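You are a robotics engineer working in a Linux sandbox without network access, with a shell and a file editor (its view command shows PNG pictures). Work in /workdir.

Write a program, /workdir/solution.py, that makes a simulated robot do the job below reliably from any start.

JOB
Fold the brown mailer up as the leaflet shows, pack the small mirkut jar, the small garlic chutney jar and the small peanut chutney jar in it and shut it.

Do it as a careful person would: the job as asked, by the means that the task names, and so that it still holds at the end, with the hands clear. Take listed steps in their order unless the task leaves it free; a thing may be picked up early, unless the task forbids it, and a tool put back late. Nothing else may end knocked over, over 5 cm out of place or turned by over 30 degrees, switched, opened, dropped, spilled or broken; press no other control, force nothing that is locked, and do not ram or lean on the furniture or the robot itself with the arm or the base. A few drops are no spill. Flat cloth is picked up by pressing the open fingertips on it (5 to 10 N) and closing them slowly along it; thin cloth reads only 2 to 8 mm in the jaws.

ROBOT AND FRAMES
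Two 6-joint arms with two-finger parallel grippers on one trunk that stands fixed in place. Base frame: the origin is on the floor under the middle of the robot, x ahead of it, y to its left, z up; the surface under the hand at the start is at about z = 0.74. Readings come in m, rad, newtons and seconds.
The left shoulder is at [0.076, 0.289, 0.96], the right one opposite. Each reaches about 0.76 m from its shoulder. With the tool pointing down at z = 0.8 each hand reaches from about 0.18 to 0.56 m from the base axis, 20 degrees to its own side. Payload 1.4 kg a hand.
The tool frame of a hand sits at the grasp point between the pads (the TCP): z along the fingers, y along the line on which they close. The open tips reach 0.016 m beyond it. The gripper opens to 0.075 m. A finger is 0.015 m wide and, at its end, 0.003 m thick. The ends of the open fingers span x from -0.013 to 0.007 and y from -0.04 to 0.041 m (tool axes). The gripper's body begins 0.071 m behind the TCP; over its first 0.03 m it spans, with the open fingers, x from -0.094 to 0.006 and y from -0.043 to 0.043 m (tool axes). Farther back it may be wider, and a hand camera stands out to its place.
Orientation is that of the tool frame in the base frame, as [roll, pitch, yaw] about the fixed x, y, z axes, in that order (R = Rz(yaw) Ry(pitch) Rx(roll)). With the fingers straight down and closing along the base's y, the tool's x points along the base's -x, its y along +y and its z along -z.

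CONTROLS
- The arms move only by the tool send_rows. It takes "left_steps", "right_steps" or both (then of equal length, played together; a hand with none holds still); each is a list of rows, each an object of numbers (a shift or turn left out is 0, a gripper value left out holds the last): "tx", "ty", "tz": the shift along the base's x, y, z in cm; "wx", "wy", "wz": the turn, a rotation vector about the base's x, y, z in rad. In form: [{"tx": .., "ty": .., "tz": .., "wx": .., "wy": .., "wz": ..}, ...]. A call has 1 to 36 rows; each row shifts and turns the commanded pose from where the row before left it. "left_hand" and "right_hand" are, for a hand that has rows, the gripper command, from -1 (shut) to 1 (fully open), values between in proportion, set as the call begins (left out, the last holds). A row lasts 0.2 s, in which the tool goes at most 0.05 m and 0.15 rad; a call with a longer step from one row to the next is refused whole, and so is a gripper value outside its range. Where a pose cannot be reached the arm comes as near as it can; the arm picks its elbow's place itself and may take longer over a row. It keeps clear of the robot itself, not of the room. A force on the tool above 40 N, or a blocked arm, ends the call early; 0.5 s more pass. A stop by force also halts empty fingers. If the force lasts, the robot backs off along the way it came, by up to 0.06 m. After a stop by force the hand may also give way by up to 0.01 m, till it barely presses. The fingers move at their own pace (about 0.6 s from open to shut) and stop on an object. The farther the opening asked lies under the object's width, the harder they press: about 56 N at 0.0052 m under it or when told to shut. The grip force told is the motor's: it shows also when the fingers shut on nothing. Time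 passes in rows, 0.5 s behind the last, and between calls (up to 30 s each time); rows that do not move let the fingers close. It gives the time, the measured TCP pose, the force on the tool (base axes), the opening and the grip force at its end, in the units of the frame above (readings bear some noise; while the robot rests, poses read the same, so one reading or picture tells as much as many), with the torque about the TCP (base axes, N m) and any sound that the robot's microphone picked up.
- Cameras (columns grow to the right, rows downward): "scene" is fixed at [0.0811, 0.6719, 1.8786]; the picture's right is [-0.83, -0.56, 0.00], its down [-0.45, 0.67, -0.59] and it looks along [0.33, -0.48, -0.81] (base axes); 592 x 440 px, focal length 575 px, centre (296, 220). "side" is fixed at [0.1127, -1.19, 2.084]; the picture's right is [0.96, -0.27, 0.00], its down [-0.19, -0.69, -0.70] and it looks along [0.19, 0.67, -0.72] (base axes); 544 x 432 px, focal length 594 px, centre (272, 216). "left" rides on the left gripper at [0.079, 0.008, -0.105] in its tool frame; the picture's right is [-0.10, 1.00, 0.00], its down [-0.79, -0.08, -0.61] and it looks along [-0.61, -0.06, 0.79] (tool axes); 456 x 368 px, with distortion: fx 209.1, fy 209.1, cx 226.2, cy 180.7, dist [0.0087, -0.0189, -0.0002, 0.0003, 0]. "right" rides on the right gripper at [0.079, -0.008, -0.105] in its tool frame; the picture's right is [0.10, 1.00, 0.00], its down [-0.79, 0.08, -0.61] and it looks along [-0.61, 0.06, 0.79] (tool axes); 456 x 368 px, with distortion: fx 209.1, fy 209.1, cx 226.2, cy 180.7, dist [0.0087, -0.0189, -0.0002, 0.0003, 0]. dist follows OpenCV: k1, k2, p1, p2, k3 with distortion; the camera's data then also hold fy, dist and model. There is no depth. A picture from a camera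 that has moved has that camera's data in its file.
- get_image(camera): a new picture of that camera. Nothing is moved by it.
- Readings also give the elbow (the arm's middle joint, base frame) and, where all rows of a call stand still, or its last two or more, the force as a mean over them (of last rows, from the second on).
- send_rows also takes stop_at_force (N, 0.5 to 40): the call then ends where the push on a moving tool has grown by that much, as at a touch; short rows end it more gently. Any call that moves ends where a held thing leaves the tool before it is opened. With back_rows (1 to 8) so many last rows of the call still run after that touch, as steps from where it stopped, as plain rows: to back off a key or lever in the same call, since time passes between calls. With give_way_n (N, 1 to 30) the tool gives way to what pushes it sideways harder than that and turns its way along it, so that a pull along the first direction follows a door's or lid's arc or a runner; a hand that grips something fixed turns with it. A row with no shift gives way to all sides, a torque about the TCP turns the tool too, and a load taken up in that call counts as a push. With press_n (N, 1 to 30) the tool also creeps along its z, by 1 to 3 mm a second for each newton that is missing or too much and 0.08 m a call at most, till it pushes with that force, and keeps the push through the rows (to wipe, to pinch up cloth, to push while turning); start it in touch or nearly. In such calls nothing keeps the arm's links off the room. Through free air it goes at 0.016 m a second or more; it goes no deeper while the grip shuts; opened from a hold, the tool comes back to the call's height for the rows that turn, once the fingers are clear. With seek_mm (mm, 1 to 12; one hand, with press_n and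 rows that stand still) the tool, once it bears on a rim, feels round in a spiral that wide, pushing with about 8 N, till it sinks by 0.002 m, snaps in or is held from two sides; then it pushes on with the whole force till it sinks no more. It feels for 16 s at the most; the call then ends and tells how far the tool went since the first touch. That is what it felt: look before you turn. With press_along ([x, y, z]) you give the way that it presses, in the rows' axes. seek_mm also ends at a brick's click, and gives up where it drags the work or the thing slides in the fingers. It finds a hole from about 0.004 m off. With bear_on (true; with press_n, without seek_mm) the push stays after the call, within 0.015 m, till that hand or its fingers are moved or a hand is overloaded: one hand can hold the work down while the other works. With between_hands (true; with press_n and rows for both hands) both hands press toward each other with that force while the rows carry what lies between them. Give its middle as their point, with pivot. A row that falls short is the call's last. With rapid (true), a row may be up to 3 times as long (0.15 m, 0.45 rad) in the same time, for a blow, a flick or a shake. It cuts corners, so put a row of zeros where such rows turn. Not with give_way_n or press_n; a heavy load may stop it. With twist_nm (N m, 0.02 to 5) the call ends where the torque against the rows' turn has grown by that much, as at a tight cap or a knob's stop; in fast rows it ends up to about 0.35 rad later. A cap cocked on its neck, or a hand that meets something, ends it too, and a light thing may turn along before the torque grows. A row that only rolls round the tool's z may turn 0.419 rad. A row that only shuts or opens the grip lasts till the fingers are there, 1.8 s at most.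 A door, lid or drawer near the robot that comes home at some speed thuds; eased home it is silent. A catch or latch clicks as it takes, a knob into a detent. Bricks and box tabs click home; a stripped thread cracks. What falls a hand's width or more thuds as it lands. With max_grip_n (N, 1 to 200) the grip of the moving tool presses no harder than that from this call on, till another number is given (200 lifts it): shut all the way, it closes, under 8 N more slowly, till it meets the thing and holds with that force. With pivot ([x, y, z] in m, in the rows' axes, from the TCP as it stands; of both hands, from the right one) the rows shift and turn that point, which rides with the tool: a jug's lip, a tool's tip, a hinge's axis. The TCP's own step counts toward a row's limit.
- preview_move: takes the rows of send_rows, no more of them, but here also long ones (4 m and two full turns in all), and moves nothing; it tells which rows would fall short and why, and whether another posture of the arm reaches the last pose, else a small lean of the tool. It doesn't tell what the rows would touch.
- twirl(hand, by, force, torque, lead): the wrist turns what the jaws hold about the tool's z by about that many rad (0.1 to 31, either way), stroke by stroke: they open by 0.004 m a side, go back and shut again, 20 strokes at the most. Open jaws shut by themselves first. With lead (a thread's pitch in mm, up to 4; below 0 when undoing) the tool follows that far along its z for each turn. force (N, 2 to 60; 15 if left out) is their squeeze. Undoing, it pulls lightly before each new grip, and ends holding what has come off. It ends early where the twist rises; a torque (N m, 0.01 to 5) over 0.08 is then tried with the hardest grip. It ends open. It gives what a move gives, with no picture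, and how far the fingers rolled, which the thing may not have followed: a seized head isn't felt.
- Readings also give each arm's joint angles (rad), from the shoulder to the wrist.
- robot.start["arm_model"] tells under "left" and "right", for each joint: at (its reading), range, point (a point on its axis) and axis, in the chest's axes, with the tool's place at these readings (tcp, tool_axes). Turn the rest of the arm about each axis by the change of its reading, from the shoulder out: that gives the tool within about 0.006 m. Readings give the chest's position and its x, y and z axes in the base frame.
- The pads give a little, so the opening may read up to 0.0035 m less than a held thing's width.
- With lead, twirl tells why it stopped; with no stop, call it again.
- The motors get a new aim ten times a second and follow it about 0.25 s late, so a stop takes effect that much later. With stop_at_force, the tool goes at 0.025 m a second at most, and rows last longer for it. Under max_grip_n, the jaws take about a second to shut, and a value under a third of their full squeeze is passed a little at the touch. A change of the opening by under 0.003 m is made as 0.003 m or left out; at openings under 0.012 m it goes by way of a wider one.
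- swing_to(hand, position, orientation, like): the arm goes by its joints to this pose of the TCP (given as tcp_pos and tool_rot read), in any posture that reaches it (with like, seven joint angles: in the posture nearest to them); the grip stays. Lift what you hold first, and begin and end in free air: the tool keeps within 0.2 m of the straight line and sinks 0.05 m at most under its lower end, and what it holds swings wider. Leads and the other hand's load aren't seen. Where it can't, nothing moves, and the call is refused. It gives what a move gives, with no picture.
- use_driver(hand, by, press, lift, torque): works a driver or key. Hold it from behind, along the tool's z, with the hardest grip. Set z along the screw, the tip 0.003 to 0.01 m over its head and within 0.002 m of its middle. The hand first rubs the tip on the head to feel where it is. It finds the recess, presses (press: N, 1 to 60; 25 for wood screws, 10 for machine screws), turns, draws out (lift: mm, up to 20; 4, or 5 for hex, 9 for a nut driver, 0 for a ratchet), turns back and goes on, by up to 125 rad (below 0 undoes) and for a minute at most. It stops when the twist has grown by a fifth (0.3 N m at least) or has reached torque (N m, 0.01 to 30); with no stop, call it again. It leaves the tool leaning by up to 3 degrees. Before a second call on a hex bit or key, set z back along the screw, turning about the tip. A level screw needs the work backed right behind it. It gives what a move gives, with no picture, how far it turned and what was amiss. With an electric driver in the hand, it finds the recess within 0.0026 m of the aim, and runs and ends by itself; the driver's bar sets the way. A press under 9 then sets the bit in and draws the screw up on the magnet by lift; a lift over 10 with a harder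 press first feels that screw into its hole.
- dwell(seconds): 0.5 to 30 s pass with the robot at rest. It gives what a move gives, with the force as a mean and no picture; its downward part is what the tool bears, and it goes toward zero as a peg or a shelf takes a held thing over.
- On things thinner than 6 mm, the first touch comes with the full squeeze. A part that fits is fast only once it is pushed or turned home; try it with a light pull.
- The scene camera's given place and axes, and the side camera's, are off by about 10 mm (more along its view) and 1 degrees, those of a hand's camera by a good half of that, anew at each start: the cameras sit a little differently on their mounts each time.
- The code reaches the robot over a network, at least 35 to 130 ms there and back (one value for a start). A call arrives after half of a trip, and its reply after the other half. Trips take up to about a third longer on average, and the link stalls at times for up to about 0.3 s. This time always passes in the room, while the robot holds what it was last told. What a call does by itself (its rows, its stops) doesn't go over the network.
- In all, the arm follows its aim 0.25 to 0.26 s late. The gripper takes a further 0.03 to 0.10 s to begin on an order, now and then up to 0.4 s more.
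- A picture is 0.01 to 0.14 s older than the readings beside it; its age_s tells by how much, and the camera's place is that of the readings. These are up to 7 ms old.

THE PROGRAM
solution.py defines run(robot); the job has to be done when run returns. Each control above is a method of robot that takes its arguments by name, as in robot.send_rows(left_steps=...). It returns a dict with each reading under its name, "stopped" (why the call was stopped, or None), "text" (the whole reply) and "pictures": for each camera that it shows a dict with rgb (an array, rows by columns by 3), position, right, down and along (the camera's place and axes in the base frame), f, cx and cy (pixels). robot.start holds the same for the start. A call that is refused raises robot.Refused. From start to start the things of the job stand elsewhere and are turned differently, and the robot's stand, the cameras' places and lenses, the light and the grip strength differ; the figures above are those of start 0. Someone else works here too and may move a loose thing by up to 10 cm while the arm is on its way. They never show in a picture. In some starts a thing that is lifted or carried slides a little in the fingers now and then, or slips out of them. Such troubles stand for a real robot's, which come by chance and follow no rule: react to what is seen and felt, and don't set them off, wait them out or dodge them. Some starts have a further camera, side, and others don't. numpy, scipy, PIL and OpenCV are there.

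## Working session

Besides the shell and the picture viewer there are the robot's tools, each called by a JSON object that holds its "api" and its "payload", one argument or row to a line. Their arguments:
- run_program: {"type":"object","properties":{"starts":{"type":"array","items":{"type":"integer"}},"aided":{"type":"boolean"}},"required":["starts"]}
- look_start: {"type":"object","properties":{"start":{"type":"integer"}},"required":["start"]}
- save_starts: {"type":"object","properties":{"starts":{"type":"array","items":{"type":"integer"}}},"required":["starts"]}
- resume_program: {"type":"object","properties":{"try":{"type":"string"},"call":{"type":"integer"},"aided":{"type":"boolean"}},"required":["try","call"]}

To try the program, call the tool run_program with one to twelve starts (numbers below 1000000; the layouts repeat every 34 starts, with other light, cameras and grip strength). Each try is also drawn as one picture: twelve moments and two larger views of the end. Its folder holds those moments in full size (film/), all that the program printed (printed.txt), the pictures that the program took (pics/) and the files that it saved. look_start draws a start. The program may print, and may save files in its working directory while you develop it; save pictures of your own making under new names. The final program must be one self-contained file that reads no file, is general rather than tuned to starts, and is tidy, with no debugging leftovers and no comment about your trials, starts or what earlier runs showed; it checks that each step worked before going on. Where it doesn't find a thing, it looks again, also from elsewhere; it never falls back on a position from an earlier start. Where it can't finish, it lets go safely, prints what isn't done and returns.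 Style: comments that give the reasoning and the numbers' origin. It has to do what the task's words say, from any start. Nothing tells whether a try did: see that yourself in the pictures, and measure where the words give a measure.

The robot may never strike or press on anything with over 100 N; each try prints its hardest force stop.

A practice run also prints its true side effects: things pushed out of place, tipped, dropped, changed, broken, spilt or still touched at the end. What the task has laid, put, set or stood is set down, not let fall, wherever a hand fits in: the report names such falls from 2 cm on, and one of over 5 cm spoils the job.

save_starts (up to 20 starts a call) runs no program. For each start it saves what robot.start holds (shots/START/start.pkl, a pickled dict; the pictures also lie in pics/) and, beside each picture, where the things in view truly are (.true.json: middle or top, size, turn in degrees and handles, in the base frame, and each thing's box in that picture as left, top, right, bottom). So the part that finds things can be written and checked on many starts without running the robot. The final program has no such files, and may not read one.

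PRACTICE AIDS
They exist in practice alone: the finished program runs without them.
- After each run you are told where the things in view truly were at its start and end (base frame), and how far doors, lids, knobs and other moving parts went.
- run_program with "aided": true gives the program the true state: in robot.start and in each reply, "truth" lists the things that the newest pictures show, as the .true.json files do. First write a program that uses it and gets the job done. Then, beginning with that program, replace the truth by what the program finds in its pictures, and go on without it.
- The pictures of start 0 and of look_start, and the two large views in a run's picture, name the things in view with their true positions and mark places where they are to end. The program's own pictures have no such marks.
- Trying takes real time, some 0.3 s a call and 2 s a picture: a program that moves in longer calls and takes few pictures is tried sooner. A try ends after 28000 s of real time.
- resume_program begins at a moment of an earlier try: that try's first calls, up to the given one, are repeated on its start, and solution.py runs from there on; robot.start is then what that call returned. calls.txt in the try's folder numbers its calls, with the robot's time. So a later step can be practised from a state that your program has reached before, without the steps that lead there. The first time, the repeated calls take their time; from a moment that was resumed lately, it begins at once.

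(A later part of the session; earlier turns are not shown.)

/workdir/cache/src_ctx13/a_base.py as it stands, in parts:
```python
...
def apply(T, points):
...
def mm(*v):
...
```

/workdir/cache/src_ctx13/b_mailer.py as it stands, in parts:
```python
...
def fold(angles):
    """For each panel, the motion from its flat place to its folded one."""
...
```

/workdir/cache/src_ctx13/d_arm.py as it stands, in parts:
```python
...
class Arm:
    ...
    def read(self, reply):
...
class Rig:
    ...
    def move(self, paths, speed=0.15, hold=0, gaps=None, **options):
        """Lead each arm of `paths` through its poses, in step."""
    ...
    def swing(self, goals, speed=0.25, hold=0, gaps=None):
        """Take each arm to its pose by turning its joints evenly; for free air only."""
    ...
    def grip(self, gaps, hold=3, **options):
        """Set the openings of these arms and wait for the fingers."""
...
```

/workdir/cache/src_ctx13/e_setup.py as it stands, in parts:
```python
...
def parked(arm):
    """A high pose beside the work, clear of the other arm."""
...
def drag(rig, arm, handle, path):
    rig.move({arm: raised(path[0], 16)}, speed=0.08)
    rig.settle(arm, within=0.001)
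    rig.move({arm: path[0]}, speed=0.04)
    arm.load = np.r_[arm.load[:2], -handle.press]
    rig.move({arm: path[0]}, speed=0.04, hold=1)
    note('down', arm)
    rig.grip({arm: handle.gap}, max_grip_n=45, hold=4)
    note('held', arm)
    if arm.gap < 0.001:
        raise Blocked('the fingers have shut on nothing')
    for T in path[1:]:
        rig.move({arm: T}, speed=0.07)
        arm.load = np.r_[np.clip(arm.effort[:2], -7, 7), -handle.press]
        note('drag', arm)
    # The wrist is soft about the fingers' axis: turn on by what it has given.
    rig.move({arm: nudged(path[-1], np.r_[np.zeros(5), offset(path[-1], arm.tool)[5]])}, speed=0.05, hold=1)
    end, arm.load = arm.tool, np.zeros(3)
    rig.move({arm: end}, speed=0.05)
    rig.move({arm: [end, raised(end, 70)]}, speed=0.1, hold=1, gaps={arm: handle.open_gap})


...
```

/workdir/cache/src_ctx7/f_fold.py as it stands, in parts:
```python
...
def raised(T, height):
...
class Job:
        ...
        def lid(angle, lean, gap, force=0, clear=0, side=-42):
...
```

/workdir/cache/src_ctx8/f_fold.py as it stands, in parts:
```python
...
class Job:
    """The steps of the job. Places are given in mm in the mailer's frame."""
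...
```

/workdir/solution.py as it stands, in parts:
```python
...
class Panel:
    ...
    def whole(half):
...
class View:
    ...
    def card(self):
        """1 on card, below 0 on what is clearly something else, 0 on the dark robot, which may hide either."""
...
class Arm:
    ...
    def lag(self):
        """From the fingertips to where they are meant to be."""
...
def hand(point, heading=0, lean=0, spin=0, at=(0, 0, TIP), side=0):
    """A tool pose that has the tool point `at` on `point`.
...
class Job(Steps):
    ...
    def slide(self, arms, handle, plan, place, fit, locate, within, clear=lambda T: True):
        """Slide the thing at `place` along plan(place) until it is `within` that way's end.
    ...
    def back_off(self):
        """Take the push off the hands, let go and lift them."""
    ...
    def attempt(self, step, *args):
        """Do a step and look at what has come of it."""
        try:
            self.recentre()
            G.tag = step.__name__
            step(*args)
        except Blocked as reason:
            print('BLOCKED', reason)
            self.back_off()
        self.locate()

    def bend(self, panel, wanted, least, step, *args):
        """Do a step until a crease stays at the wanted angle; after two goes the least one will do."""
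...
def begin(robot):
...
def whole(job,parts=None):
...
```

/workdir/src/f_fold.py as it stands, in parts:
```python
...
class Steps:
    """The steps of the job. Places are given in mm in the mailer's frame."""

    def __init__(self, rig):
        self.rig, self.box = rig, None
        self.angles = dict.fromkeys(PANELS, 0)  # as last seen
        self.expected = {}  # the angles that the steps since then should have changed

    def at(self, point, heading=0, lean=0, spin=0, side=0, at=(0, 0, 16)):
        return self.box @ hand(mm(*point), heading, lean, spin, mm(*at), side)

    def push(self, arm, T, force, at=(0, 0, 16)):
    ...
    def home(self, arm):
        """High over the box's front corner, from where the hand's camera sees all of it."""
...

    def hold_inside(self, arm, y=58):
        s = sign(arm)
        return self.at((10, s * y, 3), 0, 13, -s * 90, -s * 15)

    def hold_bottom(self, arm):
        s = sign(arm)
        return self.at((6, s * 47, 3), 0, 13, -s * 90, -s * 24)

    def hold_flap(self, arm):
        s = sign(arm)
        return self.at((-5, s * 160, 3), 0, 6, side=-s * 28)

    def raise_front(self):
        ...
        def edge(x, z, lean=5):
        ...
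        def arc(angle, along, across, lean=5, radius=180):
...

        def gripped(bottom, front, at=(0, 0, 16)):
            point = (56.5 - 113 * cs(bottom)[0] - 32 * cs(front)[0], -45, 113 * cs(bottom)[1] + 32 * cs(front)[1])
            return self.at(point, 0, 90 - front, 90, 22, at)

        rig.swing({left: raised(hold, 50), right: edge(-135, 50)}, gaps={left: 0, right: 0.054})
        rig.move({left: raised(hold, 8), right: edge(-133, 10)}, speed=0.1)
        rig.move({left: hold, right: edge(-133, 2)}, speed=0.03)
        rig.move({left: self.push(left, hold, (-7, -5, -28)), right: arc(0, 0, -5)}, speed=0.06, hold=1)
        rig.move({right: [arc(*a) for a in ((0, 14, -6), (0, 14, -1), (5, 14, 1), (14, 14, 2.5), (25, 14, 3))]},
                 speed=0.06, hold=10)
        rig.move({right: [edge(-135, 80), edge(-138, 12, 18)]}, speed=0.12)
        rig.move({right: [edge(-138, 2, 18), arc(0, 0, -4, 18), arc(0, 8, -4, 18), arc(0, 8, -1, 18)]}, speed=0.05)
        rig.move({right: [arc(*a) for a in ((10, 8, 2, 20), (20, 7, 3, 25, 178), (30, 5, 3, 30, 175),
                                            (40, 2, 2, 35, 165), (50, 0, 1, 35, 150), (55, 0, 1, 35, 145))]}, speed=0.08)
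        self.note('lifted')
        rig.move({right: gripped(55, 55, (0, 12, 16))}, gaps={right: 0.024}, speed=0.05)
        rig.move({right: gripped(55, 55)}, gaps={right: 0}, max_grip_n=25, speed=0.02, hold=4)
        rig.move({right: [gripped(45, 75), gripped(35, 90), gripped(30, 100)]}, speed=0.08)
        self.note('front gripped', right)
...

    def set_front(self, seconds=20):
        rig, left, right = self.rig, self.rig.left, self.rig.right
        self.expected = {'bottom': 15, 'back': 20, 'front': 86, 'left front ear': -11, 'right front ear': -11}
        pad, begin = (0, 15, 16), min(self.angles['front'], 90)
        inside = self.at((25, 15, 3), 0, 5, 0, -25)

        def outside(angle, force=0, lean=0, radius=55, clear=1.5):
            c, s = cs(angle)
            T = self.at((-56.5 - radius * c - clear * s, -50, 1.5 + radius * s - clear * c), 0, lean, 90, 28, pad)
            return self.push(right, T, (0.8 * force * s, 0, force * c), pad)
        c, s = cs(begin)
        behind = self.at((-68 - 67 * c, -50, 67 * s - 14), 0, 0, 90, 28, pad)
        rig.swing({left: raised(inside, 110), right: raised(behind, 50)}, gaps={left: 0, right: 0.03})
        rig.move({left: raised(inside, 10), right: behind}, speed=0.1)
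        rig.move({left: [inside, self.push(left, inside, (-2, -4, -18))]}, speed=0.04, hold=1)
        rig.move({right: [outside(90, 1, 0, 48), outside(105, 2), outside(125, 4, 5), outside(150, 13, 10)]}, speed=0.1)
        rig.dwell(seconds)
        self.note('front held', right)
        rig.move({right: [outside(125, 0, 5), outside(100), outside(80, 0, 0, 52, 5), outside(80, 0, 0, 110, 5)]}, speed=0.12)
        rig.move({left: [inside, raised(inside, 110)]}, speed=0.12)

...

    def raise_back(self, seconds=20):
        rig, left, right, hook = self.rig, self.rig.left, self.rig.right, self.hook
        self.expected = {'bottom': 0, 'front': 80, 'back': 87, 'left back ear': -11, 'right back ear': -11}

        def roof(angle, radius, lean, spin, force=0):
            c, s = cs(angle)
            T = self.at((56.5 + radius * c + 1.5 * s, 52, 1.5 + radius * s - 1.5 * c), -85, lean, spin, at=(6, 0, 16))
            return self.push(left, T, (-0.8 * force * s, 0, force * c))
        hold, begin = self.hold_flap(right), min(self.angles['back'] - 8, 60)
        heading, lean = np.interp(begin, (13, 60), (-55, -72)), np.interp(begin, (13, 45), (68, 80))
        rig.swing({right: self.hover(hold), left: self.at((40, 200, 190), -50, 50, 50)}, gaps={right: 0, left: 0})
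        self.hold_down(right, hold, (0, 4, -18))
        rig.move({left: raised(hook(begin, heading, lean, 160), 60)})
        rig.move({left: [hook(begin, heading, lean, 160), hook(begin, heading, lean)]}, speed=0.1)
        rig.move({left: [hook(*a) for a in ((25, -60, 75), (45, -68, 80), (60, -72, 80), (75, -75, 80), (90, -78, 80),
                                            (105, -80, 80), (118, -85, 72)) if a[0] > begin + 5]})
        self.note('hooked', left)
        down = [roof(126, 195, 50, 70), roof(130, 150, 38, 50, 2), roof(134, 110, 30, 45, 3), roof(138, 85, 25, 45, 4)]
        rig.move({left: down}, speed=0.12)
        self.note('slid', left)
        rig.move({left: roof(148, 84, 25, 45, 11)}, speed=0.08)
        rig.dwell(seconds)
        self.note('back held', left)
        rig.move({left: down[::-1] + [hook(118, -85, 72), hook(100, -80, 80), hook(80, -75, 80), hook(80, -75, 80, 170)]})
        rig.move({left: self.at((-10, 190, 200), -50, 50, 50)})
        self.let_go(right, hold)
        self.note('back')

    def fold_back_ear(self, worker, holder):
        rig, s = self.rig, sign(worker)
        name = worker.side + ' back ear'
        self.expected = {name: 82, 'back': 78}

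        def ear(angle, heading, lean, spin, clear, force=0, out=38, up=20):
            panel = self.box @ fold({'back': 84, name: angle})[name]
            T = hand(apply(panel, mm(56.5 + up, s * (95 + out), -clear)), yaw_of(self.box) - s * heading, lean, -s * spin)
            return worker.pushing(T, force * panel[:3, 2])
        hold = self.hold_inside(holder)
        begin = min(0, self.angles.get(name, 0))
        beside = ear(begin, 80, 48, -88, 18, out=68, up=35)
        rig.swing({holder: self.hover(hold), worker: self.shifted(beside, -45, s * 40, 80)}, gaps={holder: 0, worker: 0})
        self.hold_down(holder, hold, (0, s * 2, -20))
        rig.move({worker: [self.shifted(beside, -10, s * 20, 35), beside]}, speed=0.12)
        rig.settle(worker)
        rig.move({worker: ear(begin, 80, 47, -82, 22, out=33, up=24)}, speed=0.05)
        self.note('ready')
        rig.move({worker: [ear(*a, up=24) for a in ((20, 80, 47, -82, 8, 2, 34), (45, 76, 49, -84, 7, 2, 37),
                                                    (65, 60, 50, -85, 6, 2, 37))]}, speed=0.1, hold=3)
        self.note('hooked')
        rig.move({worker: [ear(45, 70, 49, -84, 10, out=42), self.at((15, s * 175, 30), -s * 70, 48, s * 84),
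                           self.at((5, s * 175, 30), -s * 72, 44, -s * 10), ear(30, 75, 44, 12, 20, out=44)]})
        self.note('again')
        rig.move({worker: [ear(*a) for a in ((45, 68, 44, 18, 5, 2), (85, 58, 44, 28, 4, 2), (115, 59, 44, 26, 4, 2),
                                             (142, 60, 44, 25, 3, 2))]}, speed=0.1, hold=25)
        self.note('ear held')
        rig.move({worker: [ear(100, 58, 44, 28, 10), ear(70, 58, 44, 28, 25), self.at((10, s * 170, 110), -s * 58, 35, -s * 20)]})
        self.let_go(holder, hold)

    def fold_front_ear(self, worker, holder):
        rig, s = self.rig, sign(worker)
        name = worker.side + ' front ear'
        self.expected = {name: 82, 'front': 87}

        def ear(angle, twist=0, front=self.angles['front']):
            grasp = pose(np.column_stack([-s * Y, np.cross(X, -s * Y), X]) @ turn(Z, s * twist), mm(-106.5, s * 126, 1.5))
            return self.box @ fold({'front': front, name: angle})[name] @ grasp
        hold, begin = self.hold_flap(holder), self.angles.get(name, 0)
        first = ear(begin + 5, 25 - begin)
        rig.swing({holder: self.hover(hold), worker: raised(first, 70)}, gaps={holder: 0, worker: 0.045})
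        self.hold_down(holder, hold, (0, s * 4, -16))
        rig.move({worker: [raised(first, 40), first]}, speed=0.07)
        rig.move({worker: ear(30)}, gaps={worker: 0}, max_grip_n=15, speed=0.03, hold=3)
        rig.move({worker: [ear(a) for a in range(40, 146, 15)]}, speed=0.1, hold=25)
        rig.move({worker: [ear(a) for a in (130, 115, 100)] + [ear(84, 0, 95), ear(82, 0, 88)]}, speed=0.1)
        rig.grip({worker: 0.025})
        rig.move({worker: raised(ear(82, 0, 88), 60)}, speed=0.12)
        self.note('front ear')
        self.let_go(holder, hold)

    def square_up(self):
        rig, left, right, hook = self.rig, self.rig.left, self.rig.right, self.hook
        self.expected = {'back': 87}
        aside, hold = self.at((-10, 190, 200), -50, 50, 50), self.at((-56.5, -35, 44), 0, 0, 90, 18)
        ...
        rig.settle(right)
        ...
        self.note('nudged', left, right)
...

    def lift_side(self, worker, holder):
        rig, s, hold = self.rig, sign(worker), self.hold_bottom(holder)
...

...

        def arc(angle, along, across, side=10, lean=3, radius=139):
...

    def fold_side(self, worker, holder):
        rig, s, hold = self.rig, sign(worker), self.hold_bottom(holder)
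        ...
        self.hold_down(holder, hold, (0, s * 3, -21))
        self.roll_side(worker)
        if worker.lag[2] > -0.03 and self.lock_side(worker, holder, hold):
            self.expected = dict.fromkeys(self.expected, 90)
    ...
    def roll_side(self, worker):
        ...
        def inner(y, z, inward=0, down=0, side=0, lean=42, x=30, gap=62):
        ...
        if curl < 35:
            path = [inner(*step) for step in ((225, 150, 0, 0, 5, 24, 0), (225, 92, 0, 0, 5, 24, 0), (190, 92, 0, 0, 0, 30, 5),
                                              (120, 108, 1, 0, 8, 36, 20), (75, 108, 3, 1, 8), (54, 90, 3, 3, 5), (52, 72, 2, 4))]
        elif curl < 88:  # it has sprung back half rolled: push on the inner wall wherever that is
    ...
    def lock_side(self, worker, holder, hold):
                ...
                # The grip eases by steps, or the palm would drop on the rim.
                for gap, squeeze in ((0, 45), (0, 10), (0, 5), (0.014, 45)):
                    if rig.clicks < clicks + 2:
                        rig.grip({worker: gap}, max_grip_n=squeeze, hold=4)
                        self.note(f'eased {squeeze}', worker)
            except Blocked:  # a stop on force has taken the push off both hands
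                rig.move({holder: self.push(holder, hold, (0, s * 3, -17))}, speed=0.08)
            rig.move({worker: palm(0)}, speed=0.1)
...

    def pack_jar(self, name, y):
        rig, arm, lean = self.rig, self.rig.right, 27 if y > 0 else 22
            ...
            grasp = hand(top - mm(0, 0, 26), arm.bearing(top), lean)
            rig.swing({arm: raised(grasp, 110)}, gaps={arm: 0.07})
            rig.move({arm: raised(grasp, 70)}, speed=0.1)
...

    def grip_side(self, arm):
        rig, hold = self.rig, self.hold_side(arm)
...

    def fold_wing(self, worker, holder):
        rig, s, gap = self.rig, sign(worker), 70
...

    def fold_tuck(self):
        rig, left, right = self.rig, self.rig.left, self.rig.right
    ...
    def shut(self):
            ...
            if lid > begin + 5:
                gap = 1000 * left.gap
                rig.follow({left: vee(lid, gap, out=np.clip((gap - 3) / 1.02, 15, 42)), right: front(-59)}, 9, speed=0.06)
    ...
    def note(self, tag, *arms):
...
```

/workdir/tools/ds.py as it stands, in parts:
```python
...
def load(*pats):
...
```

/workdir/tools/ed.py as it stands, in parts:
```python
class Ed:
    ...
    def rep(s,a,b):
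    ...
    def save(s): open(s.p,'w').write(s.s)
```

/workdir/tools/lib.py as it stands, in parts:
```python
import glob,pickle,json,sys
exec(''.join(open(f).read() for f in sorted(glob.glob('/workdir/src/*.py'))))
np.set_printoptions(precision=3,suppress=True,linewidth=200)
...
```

```bash
cd /workdir && python3 tools/lg.py 082_start57 '^\[20[0-9]\] down' '^\[249\]' | cut -c1-130 | head -12; python3 tools/lg.py 082_start38 'mailer' '^cal' | cut -c1-110 | grep -E "mailer|drag" | head -24; python3 - <<'E'
import pickle,glob
for r in sorted(glob.glob('/workdir/runs/082*')):
    d=pickle.load(open(r+'/mark_raise_front.pkl','rb')); print(r[-2:],round(d[2][0]['table']['edge'],4),d[4][:2,3].round(3),end=' | ')
E
```

```text
##### 082_start57

[207] down: (383,121,0) y7 l tip[0 90 6] lag[-0 -2 -2] E[0 -0 -8] g57.4
[209] held: (384,121,1) y6 l tip[-6 91 7] lag[4 -2 -2] E[1 -1 -8] g74.5
[210] drag: (384,121,1) y6 l tip[-7 89 6] lag[-4 -2 -2] E[-0 -2 -7] g74.5
 mailer [371.6 121.2] 5 err [-0.2 1. -0.1]
 mailer [371.6 123.7] 6 err [-0.2 3.5 0.6]
[229] down: (383,120,0) y5 l tip[0 90 6] lag[-1 -0 -2] E[0 -0 -7] g57.4
[231] held: (383,120,0) y5 l tip[3 90 7] lag[-3 -1 -2] E[0 -0 -7] g74.8
[232] drag: (383,120,0) y5 l tip[1 89 8] lag[-13 -1 -4] E[-2 -1 -7] g74.8
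 mailer [371.6 119.7] 6 err [0.8 0.5 -0.5]
 mailer [369.6 121.7] 6 err [-1.2 2.5 -0.5]
 mailer [492.5 215.3] 14 err [2. 0.5 0.4]
[102] drag: (487,219,1) y14 l tip[-5 84 7] lag[-14 -8 -3] E[-2 -3 -6] g74.6
[103] drag: (478,208,1) y17 l tip[-20 76 6] lag[-5 -2 -2] E[-2 -3 -7] g74.9
[104] drag: (469,198,0) y19 l tip[-30 71 6] lag[-2 2 -2] E[-2 -2 -6] g74.6
[105] drag: (458,189,0) y22 l tip[-34 68 6] lag[-3 2 -2] E[-2 -2 -6] g74.6
[106] drag: (447,180,1) y24 l tip[-40 65 6] lag[-2 3 -1] E[-2 -1 -6] g74.6
[107] drag: (437,171,0) y26 l tip[-47 66 6] lag[-2 1 -2] E[-3 -2 -7] g74.9
 mailer [438.5 166.5] 25 err [-0.5 -0.8 -0.1]
 mailer [439.5 168.5] 25 err [0.5 1.2 0.1]
[127] drag: (434,170,0) y24 l tip[-4 85 5] lag[-6 -1 -0] E[-1 -1 -6] g74.9
[128] drag: (428,165,0) y21 l tip[-6 84 5] lag[-10 -2 -0] E[-3 -2 -6] g74.9
[129] drag: (413,154,0) y17 l tip[-6 83 4] lag[-8 -3 -0] E[-4 -3 -6] g74.9
[130] drag: (402,143,0) y15 l tip[-6 82 4] lag[-6 -1 -0] E[-4 -3 -6] g74.9
[130] drag: (390,131,1) y13 l tip[-7 81 5] lag[-2 1 -1] E[-3 -3 -6] g74.9
 mailer [388.9 126.7] 12 err [-0.6 0.8 0.7]
 mailer [388.9 129.2] 12 err [-0.6 3.3 0.7]
[152] drag: (389,129,1) y12 l tip[-6 91 6] lag[-0 -4 -1] E[0 -3 -7] g74.9
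[153] drag: (388,126,1) y11 l tip[-5 90 6] lag[-4 -4 -2] E[-0 -4 -7] g74.9
 mailer [390.9 121.2] 11 err [-0.5 0.3 -0.1]
 mailer [391.4 122.2] 12 err [-0. 1.3 0.5]
[173] drag: (386,124,0) y10 l tip[-3 86 4] lag[-1 2 0] E[-0 0 -6] g74.9
[174] drag: (380,124,0) y7 l tip[-3 86 4] lag[-3 1 -0 ] E[-1 0 -6] g74.9
 mailer [380.9 123.1] 6 err [-0.5 1.1 0.3]
36 0.2775 [-0.011  0.002] | 38 0.2925 [-0.  0.] | 39 0.2325 [-0.009  0.003] | 41 0.2875 [-0.001  0.003] | 57 0.2775 [-0.011 -0.001] | 63 0.2825 [-0.007 -0.003] | 
```

```bash
cd /workdir && python3 - <<'E'
exec(open('/workdir/tools/ed.py').read())
Ed('src/e_setup.py').rep('''    for T in path[1:]:
        rig.move({arm: T}, speed=0.07)''','''    for T in path[1:] + path[-1:] * 2:  # friction holds the soft arm back, so take up its load as it goes
        rig.move({arm: T}, speed=0.07)''').save()
Ed('src/f_fold.py').rep('''                for gap, squeeze in ((0, 45), (0, 10), (0, 5), (0.014, 45)):
                    if rig.clicks < clicks + 2:
                        rig.grip({worker: gap}, max_grip_n=squeeze, hold=4)
                        self.note(f'eased {squeeze}', worker)
''','''                for gap, squeeze in ((0, 45), (0, 10), (0, 5), (0.014, 45))[rig.clicks >= clicks + 2:]:
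                    rig.grip({worker: gap}, max_grip_n=squeeze, hold=4)
                    self.note(f'eased {squeeze}', worker)
''').rep('''            path = [inner(*step) for step in ((225, 150, 0, 0, 5, 24, 0), (225, 92, 0, 0, 5, 24, 0), (190, 92, 0, 0, 0, 30, 5),
''','''            _, reach, top = 1000 * np.abs(apply(fold(self.angles)[name + 'inner'], mm(0, s * 236, 0)))
            low = np.clip(top - 14, 70, 92)  # the finger has to catch the flap under its end
            path = [inner(*step) for step in ((max(225, reach + 25), 150, 0, 0, 5, 24, 0), (max(225, reach + 25), low, 0, 0, 5, 24, 0),
                                              (190, low, 0, 0, 0, 30, 5),
''').rep("rig.swing({arm: raised(grasp, 110)}, gaps={arm: 0.07})","rig.swing({arm: raised(grasp, 110), rig.left: parked(rig.left)}, gaps={arm: 0.07})").save()
E
cat src/b_mailer.py | head -62; python3 - <<'E'
exec(open('/workdir/tools/lib.py').read())
for a in ((32,13,8),(40,9,10),(35,13,8),(27,13,0),(48,8,10)):
    print(a,1000*apply(fold({'right outer':a[0],'right rim':a[1],'right inner':a[2]})['right inner'],mm(0,-236,0)))
E
```

```text
# ---------------------------------------------------------------- the mailer
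# The mailer's frame has its origin under the middle of the bottom panel, x toward the
# lid, y to the left. All figures are the die-cut's dimensions in mm, as it lies flat.

CARD = 0.003  # thickness


class Panel:
    def __init__(self, parent, crease, outward, outline):
        self.parent = parent
        self.crease = mm(*crease, 1.5)       # creases run in the card's middle plane
        self.outward = np.asarray(outward, float)
        self.axis = np.cross(outward, Z)     # a positive angle folds the panel up
        self.outline = np.array([mm(x, y, 1.5) for x, y in outline])


def cut_panels():
    def whole(half):
        return half + [(x, -y) for x, y in half[::-1]]

    panels = {
        'bottom': Panel(None, (0, 0), X, whole([(-56.5, 98.2), (56.5, 98.2)])),
        'front': Panel('bottom', (-56.5, 0), -X,
                       whole([(-113, 4), (-116, 8), (-123.5, 11.5), (-123.5, 95), (-56.5, 95)])),
        'back': Panel('bottom', (56.5, 0), X, whole([(56.5, 95), (123.5, 95)])),
        'lid': Panel('back', (123.5, 0), X, whole([(123.5, 87.7), (234, 87.7)])),
        'tuck': Panel('lid', (234, 0), X, whole([(234, 83), (276, 83), (285, 80), (292.5, 73.5), (296, 63)])),
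    }
    ear = [(60.5, 95), (60.5, 144), (64, 147.5), (106, 147.5), (119.8, 123), (121.7, 95)]
    wing = [(127, 87.7), (131, 104), (140, 119), (155, 133), (174, 145.5), (208, 145.5), (228, 87.7)]
    for side, s in (('left', 1), ('right', -1)):
        for name, parent, crease, outline in (
                ('front ear', 'front', 95, [(-x, y) for x, y in ear]),
                ('back ear', 'back', 95, ear),
                ('outer', 'bottom', 98.2, [(-58, 98.2), (-58, 165.5), (58, 165.5), (58, 98.2)]),
                ('rim', side + ' outer', 165.3, [(-54, 165.3), (-54, 172), (54, 172), (54, 165.3)]),
                ('inner', side + ' rim', 172, [(-54, 172), (-51, 237), (51, 237), (54, 172)]),
                ('wing', 'lid', 87.7, wing)):
            panels[f'{side} {name}'] = Panel(parent, (0, s * crease), s * Y, [(x, s * y) for x, y in outline])
    return panels


PANELS = cut_panels()


def fold(angles):
    """For each panel, the motion from its flat place to its folded one."""
    # The angle of the bottom is its tilt: a half-folded mailer may lie on its back wall.
    frames = {'bottom': about(PANELS['back'].crease, turn(Y, angles.get('bottom', 0)))}
    for name, panel in PANELS.items():
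        if panel.parent:
            frames[name] = frames[panel.parent] @ about(panel.crease, turn(panel.axis, angles.get(name, 0)))
    return frames


def faces(box, angles):
    """The mailer's panels as polygons in the room."""
    frames = fold(angles)
    return [apply(box @ frames[name], panel.outline) for name, panel in PANELS.items()]


def panel_map():
(32, 13, 8) [   0.    -199.556   92.005]
(40, 9, 10) [   0.    -188.245  103.774]
(35, 13, 8) [   0.    -194.68    97.186]
(27, 13, 0) [   0.    -213.11    76.259]
(48, 8, 10) [   0.    -174.247  114.776]
```

```bash
cd /workdir && cp -r src cache/src_ctx13b && python3 - <<'E'
import re,textwrap
p='/workdir/src/f_fold.py'; s=open(p).read()
def doc(name,text,indent=8):
    global s
    m=list(re.finditer(r'^ {%d}def %s\(.*\):\n'%(indent-4,name),s,re.M)); assert len(m)==1,(name,len(m))
    paras=[textwrap.fill(' '.join(t.split()),118-indent-(3 if i==0 else 0)) for i,t in enumerate(text.strip().split('\n\n'))]
    body='\n\n'.join(paras); body='"""'+body+('"""' if '\n' not in body else '\n"""')
    s=s[:m[0].end()]+textwrap.indent(body,' '*indent)+'\n'+s[m[0].end():]
def com(before,text):
    global s
    assert s.count(before)==1,(before,s.count(before)); i=s.index(before); j=s.rfind('\n',0,i)+1; ind=re.match(' *',s[j:]).group(0)
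    s=s[:j]+textwrap.fill(' '.join(text.split()),120,initial_indent=ind+'# ',subsequent_indent=ind+'# ')+'\n'+s[j:]
s=s.replace('''    """The steps of the job. Places are given in mm in the mailer's frame."""
''','''    """The steps of the job. Places are given in mm in the mailer's frame and follow from the die-cut.

    A crease springs back to about 0.6 of the sharpest bend that it has been held at, so
    each is bent well past 90 degrees, to about 145. Headings and leans are those at which
    the wrist keeps within its range and the hand clears the table, the card and the other hand.
    Each step sets `expected`, which is where the next look begins its search.
    """
''')
doc('at','A tool pose as `hand` gives it, but in the mailer\'s frame and in mm.')
doc('push','The pose to aim for in order to push at T with this force, given in the mailer\'s axes.')
doc('hold_inside','On the bottom, across from the ear that is folded.')
doc('hold_bottom','On the bottom, leaning away from the side wall that is rolled in.')
doc('hold_flap','On a side flap while that still lies flat, which leaves the inside free.')
doc('raise_front','''Get the front wall off the table and give its crease a first bend.

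No finger fits under the flat card. So one fingertip pushes on the front edge, 180 mm from the
back crease, and lifts it by friction while the other hand holds the back wall down. That tilts the
whole bottom. Once it stays tilted, the finger goes under it, and the wall can be gripped and twisted.''')
com("        rig.move({left: self.push(left, hold, (-7, -5, -28)), right: arc(0, 0, -5)}","With a friction of about 0.5, the holder's 28 N withstand the 14 N that the fingertip needs on the edge.")
com("        rig.move({right: [edge(-135, 80), edge(-138, 12, 18)]}","The edge now stays a little raised: come again, this time beneath it.")
doc('set_front','Push the front wall over to 150 degrees and hold it there, so that it stays upright.')
doc('hook','The left hand\'s shut fingers, lying behind the lid and the back wall at this angle, 214 mm from their crease.')
doc('raise_back','''Lift the back wall by the lid, which serves as a lever, and press it over the bottom.

Far from the crease a push would bend the lid's crease as well, so for the hard press the
fingertips slide down the lid to 85 mm from the back crease.''')
doc('fold_back_ear','''Sweep a back ear in with the shut fingers.

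The wrist can't follow the whole turn in one stroke: the first draws the ear forward from behind,
the second pushes it in from outside and holds it at 142 degrees.''')
doc('fold_front_ear','Grip a front ear from above and turn it in to 145 degrees; on the way back, set it and the front wall square.')
doc('square_up','''Pull the back wall upright again, with the front wall held.

Folding the ears has pushed it back. Unless both walls stand within about 6 degrees of
upright, their ears stick up and the side wall can't close over them.''')
doc('lift_side','''Raise a side flap so far that a finger can get behind it.

As with the front wall, a fingertip lifts the flap's edge by friction. That edge lies 139 mm from the crease.''')
doc('fold_side','Roll a side flap over the two ears and lock its tabs in the bottom\'s slots.')
com("        if worker.lag[2] > -0.03 and","A hand that is held up by 30 mm has landed on the wall, not astride it.")
doc('roll_side','''Sweep the flap up and over the ears with one finger of the open hand, until the hand stands
astride the wall, and narrow the fingers as the inner wall goes down.''')
doc('lock_side','''Squeeze the wall's three layers together and press the rim down with the palm until both tabs click.

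Pressed too early, the tabs stand on the bottom beside their slots and jam. So the fingers first
close low on the wall and slide up it, which draws the tabs outward.''')
doc('pack_jar','''Take a jar from the side, under its lid, and stand it in the mailer at y.

The hand leans toward the lid's side by as little as the reach allows; its fingers close
along x, where the 107 mm between the walls leave room to open them.''')
s=s.replace("The hand leans toward the lid's side by as little as the reach allows;","The hand leans by as little as the reach allows;")
doc('grip_side','Hold the mailer by a side wall and press it on the table, or it would slide away from the other hand.')
doc('fold_wing','''Push a wing of the upright lid round with one finger, then squeeze it flat on the lid.

The squeeze bends it to about 172 degrees; after 1.5 s it stays at 95. Below 90 it
would land on the side wall, above 100 on a jar.''')
doc('fold_tuck','''Bend the tuck flap so that it stays at about 75 degrees.

A push on the straight flap would bend the lid instead, so the right hand twists it to 80 degrees
and the left pushes it on to 133. No more than that: it is the flap's spring against
the front wall that keeps the lid shut.''')
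doc('shut','''Swing the lid down with the tuck flap pinched in, and press it home.

To pass inside the front wall the flap has to be bent by 107 degrees or more, so the left
hand holds the ridge between lid and flap in a V. The right fingers stand before the
front wall, so that the mailer doesn't slide.''')
com("                gap = 1000 * left.gap","The opening tells how deep the ridge sits between the fingers.")
open(p,'w').write(s)
E
cat > tools/final.py <<'E'
"builds the final solution.py: src without the development hooks"
import glob,re,ast
s=''.join(open(f).read().rstrip('\n')+'\n\n\n' for f in sorted(glob.glob('/workdir/src/*.py')))
s=re.sub(r'\n*^ *def note\w*\(.*\):\n *pass\n','\n',s,flags=re.M)
s=re.sub(r"^ *(self\.note\w*\(|note\(|G\.tag|print\('BLOCKED').*\n",'',s,flags=re.M)
s=s.replace("except Blocked as reason:\n            self.back_off()","except Blocked:\n            self.back_off()").replace("except Blocked as reason:\n                self.back_off()","except Blocked:\n                self.back_off()")
s=re.sub(r'\n{4,}','\n\n\n',s); s=re.sub(r'\n{2,}(?=    def )','\n\n',s); s=re.sub(r'(?<!\n)\n\n(?=(def|class|# -----) )','\n\n\n',s); s=re.sub(r'(# -----[^\n]*\n)\n\n(?=(def|class) )',r'\1\n',s)
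s=s.rstrip('\n')+'\n'; ast.parse(s); open('/workdir/solution.py','w').write(s); print(s.count('\n'),'lines; longest',max(map(len,s.split('\n'))), 'note' in s, 'G.' in re.sub(r'\w+G\.','',s))
E
python3 tools/final.py; python3 -m pyflakes solution.py 2>&1 | head; awk 'length>130{print FILENAME": "FNR": "length}' src/*.py | tr '\n' ' '; tools/mk.sh <<'E'
def run(robot): whole(Job(begin(robot)))
E
python3 tools/dryall.py .42 .12 3 2>&1 | tail -12
```

```text
2192 lines; longest 143 False False
python3.13: No module named pyflakes
src/e_setup.py: 135: 134 src/e_setup.py: 142: 133 src/f_fold.py: 32: 132 src/f_fold.py: 286: 133 src/f_fold.py: 314: 135 src/f_fold.py: 323: 143 src/f_fold.py: 326: 142 src/f_fold.py: 419: 133 src/f_fold.py: 443: 133 src/f_fold.py: 552: 138 src/g_job.py: 154: 132 jar3
tuck
   SWING tuck {'r-T': (19, 0.8)}
tuck2
   SWING tuck2 {'r-T': (19, 0.8)}
rw
   SWING rw {'l-T': (17, 0.8), 'r-rW': (14, 0.5)}
   SHORT left 8
lw
   SWING lw {'r-T': (18, 1.0), 'l-lW': (19, 0.5)}
shut
time 612.5999999999999
```

```bash
cd /workdir && ls && tail -5 solution.py && wc -l src/*.py
```

```text
__pycache__
cache
pics
runs
shots
solution.py
src
start0
tools
v
    _mv2=Rig.move; Rig.move=move
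def _nf(self,name,jar):
    t=G.seen.get(f'small {name} jar'); print('   fallen',jar[:3]*1e3,jar[3:].round(), ('err',(jar[:3]-apply(G.gauge,np.array(t['centre'])))*1e3,'true tilt',t.get('tilt'),'yaw',t['yaw']) if t else '')
Job.note_fallen=_nf
def run(robot): whole(Job(begin(robot)))
   107 src/a_base.py
   100 src/b_mailer.py
   464 src/c_view.py
   396 src/d_arm.py
   256 src/e_setup.py
   580 src/f_fold.py
   358 src/g_job.py
  2261 total
```

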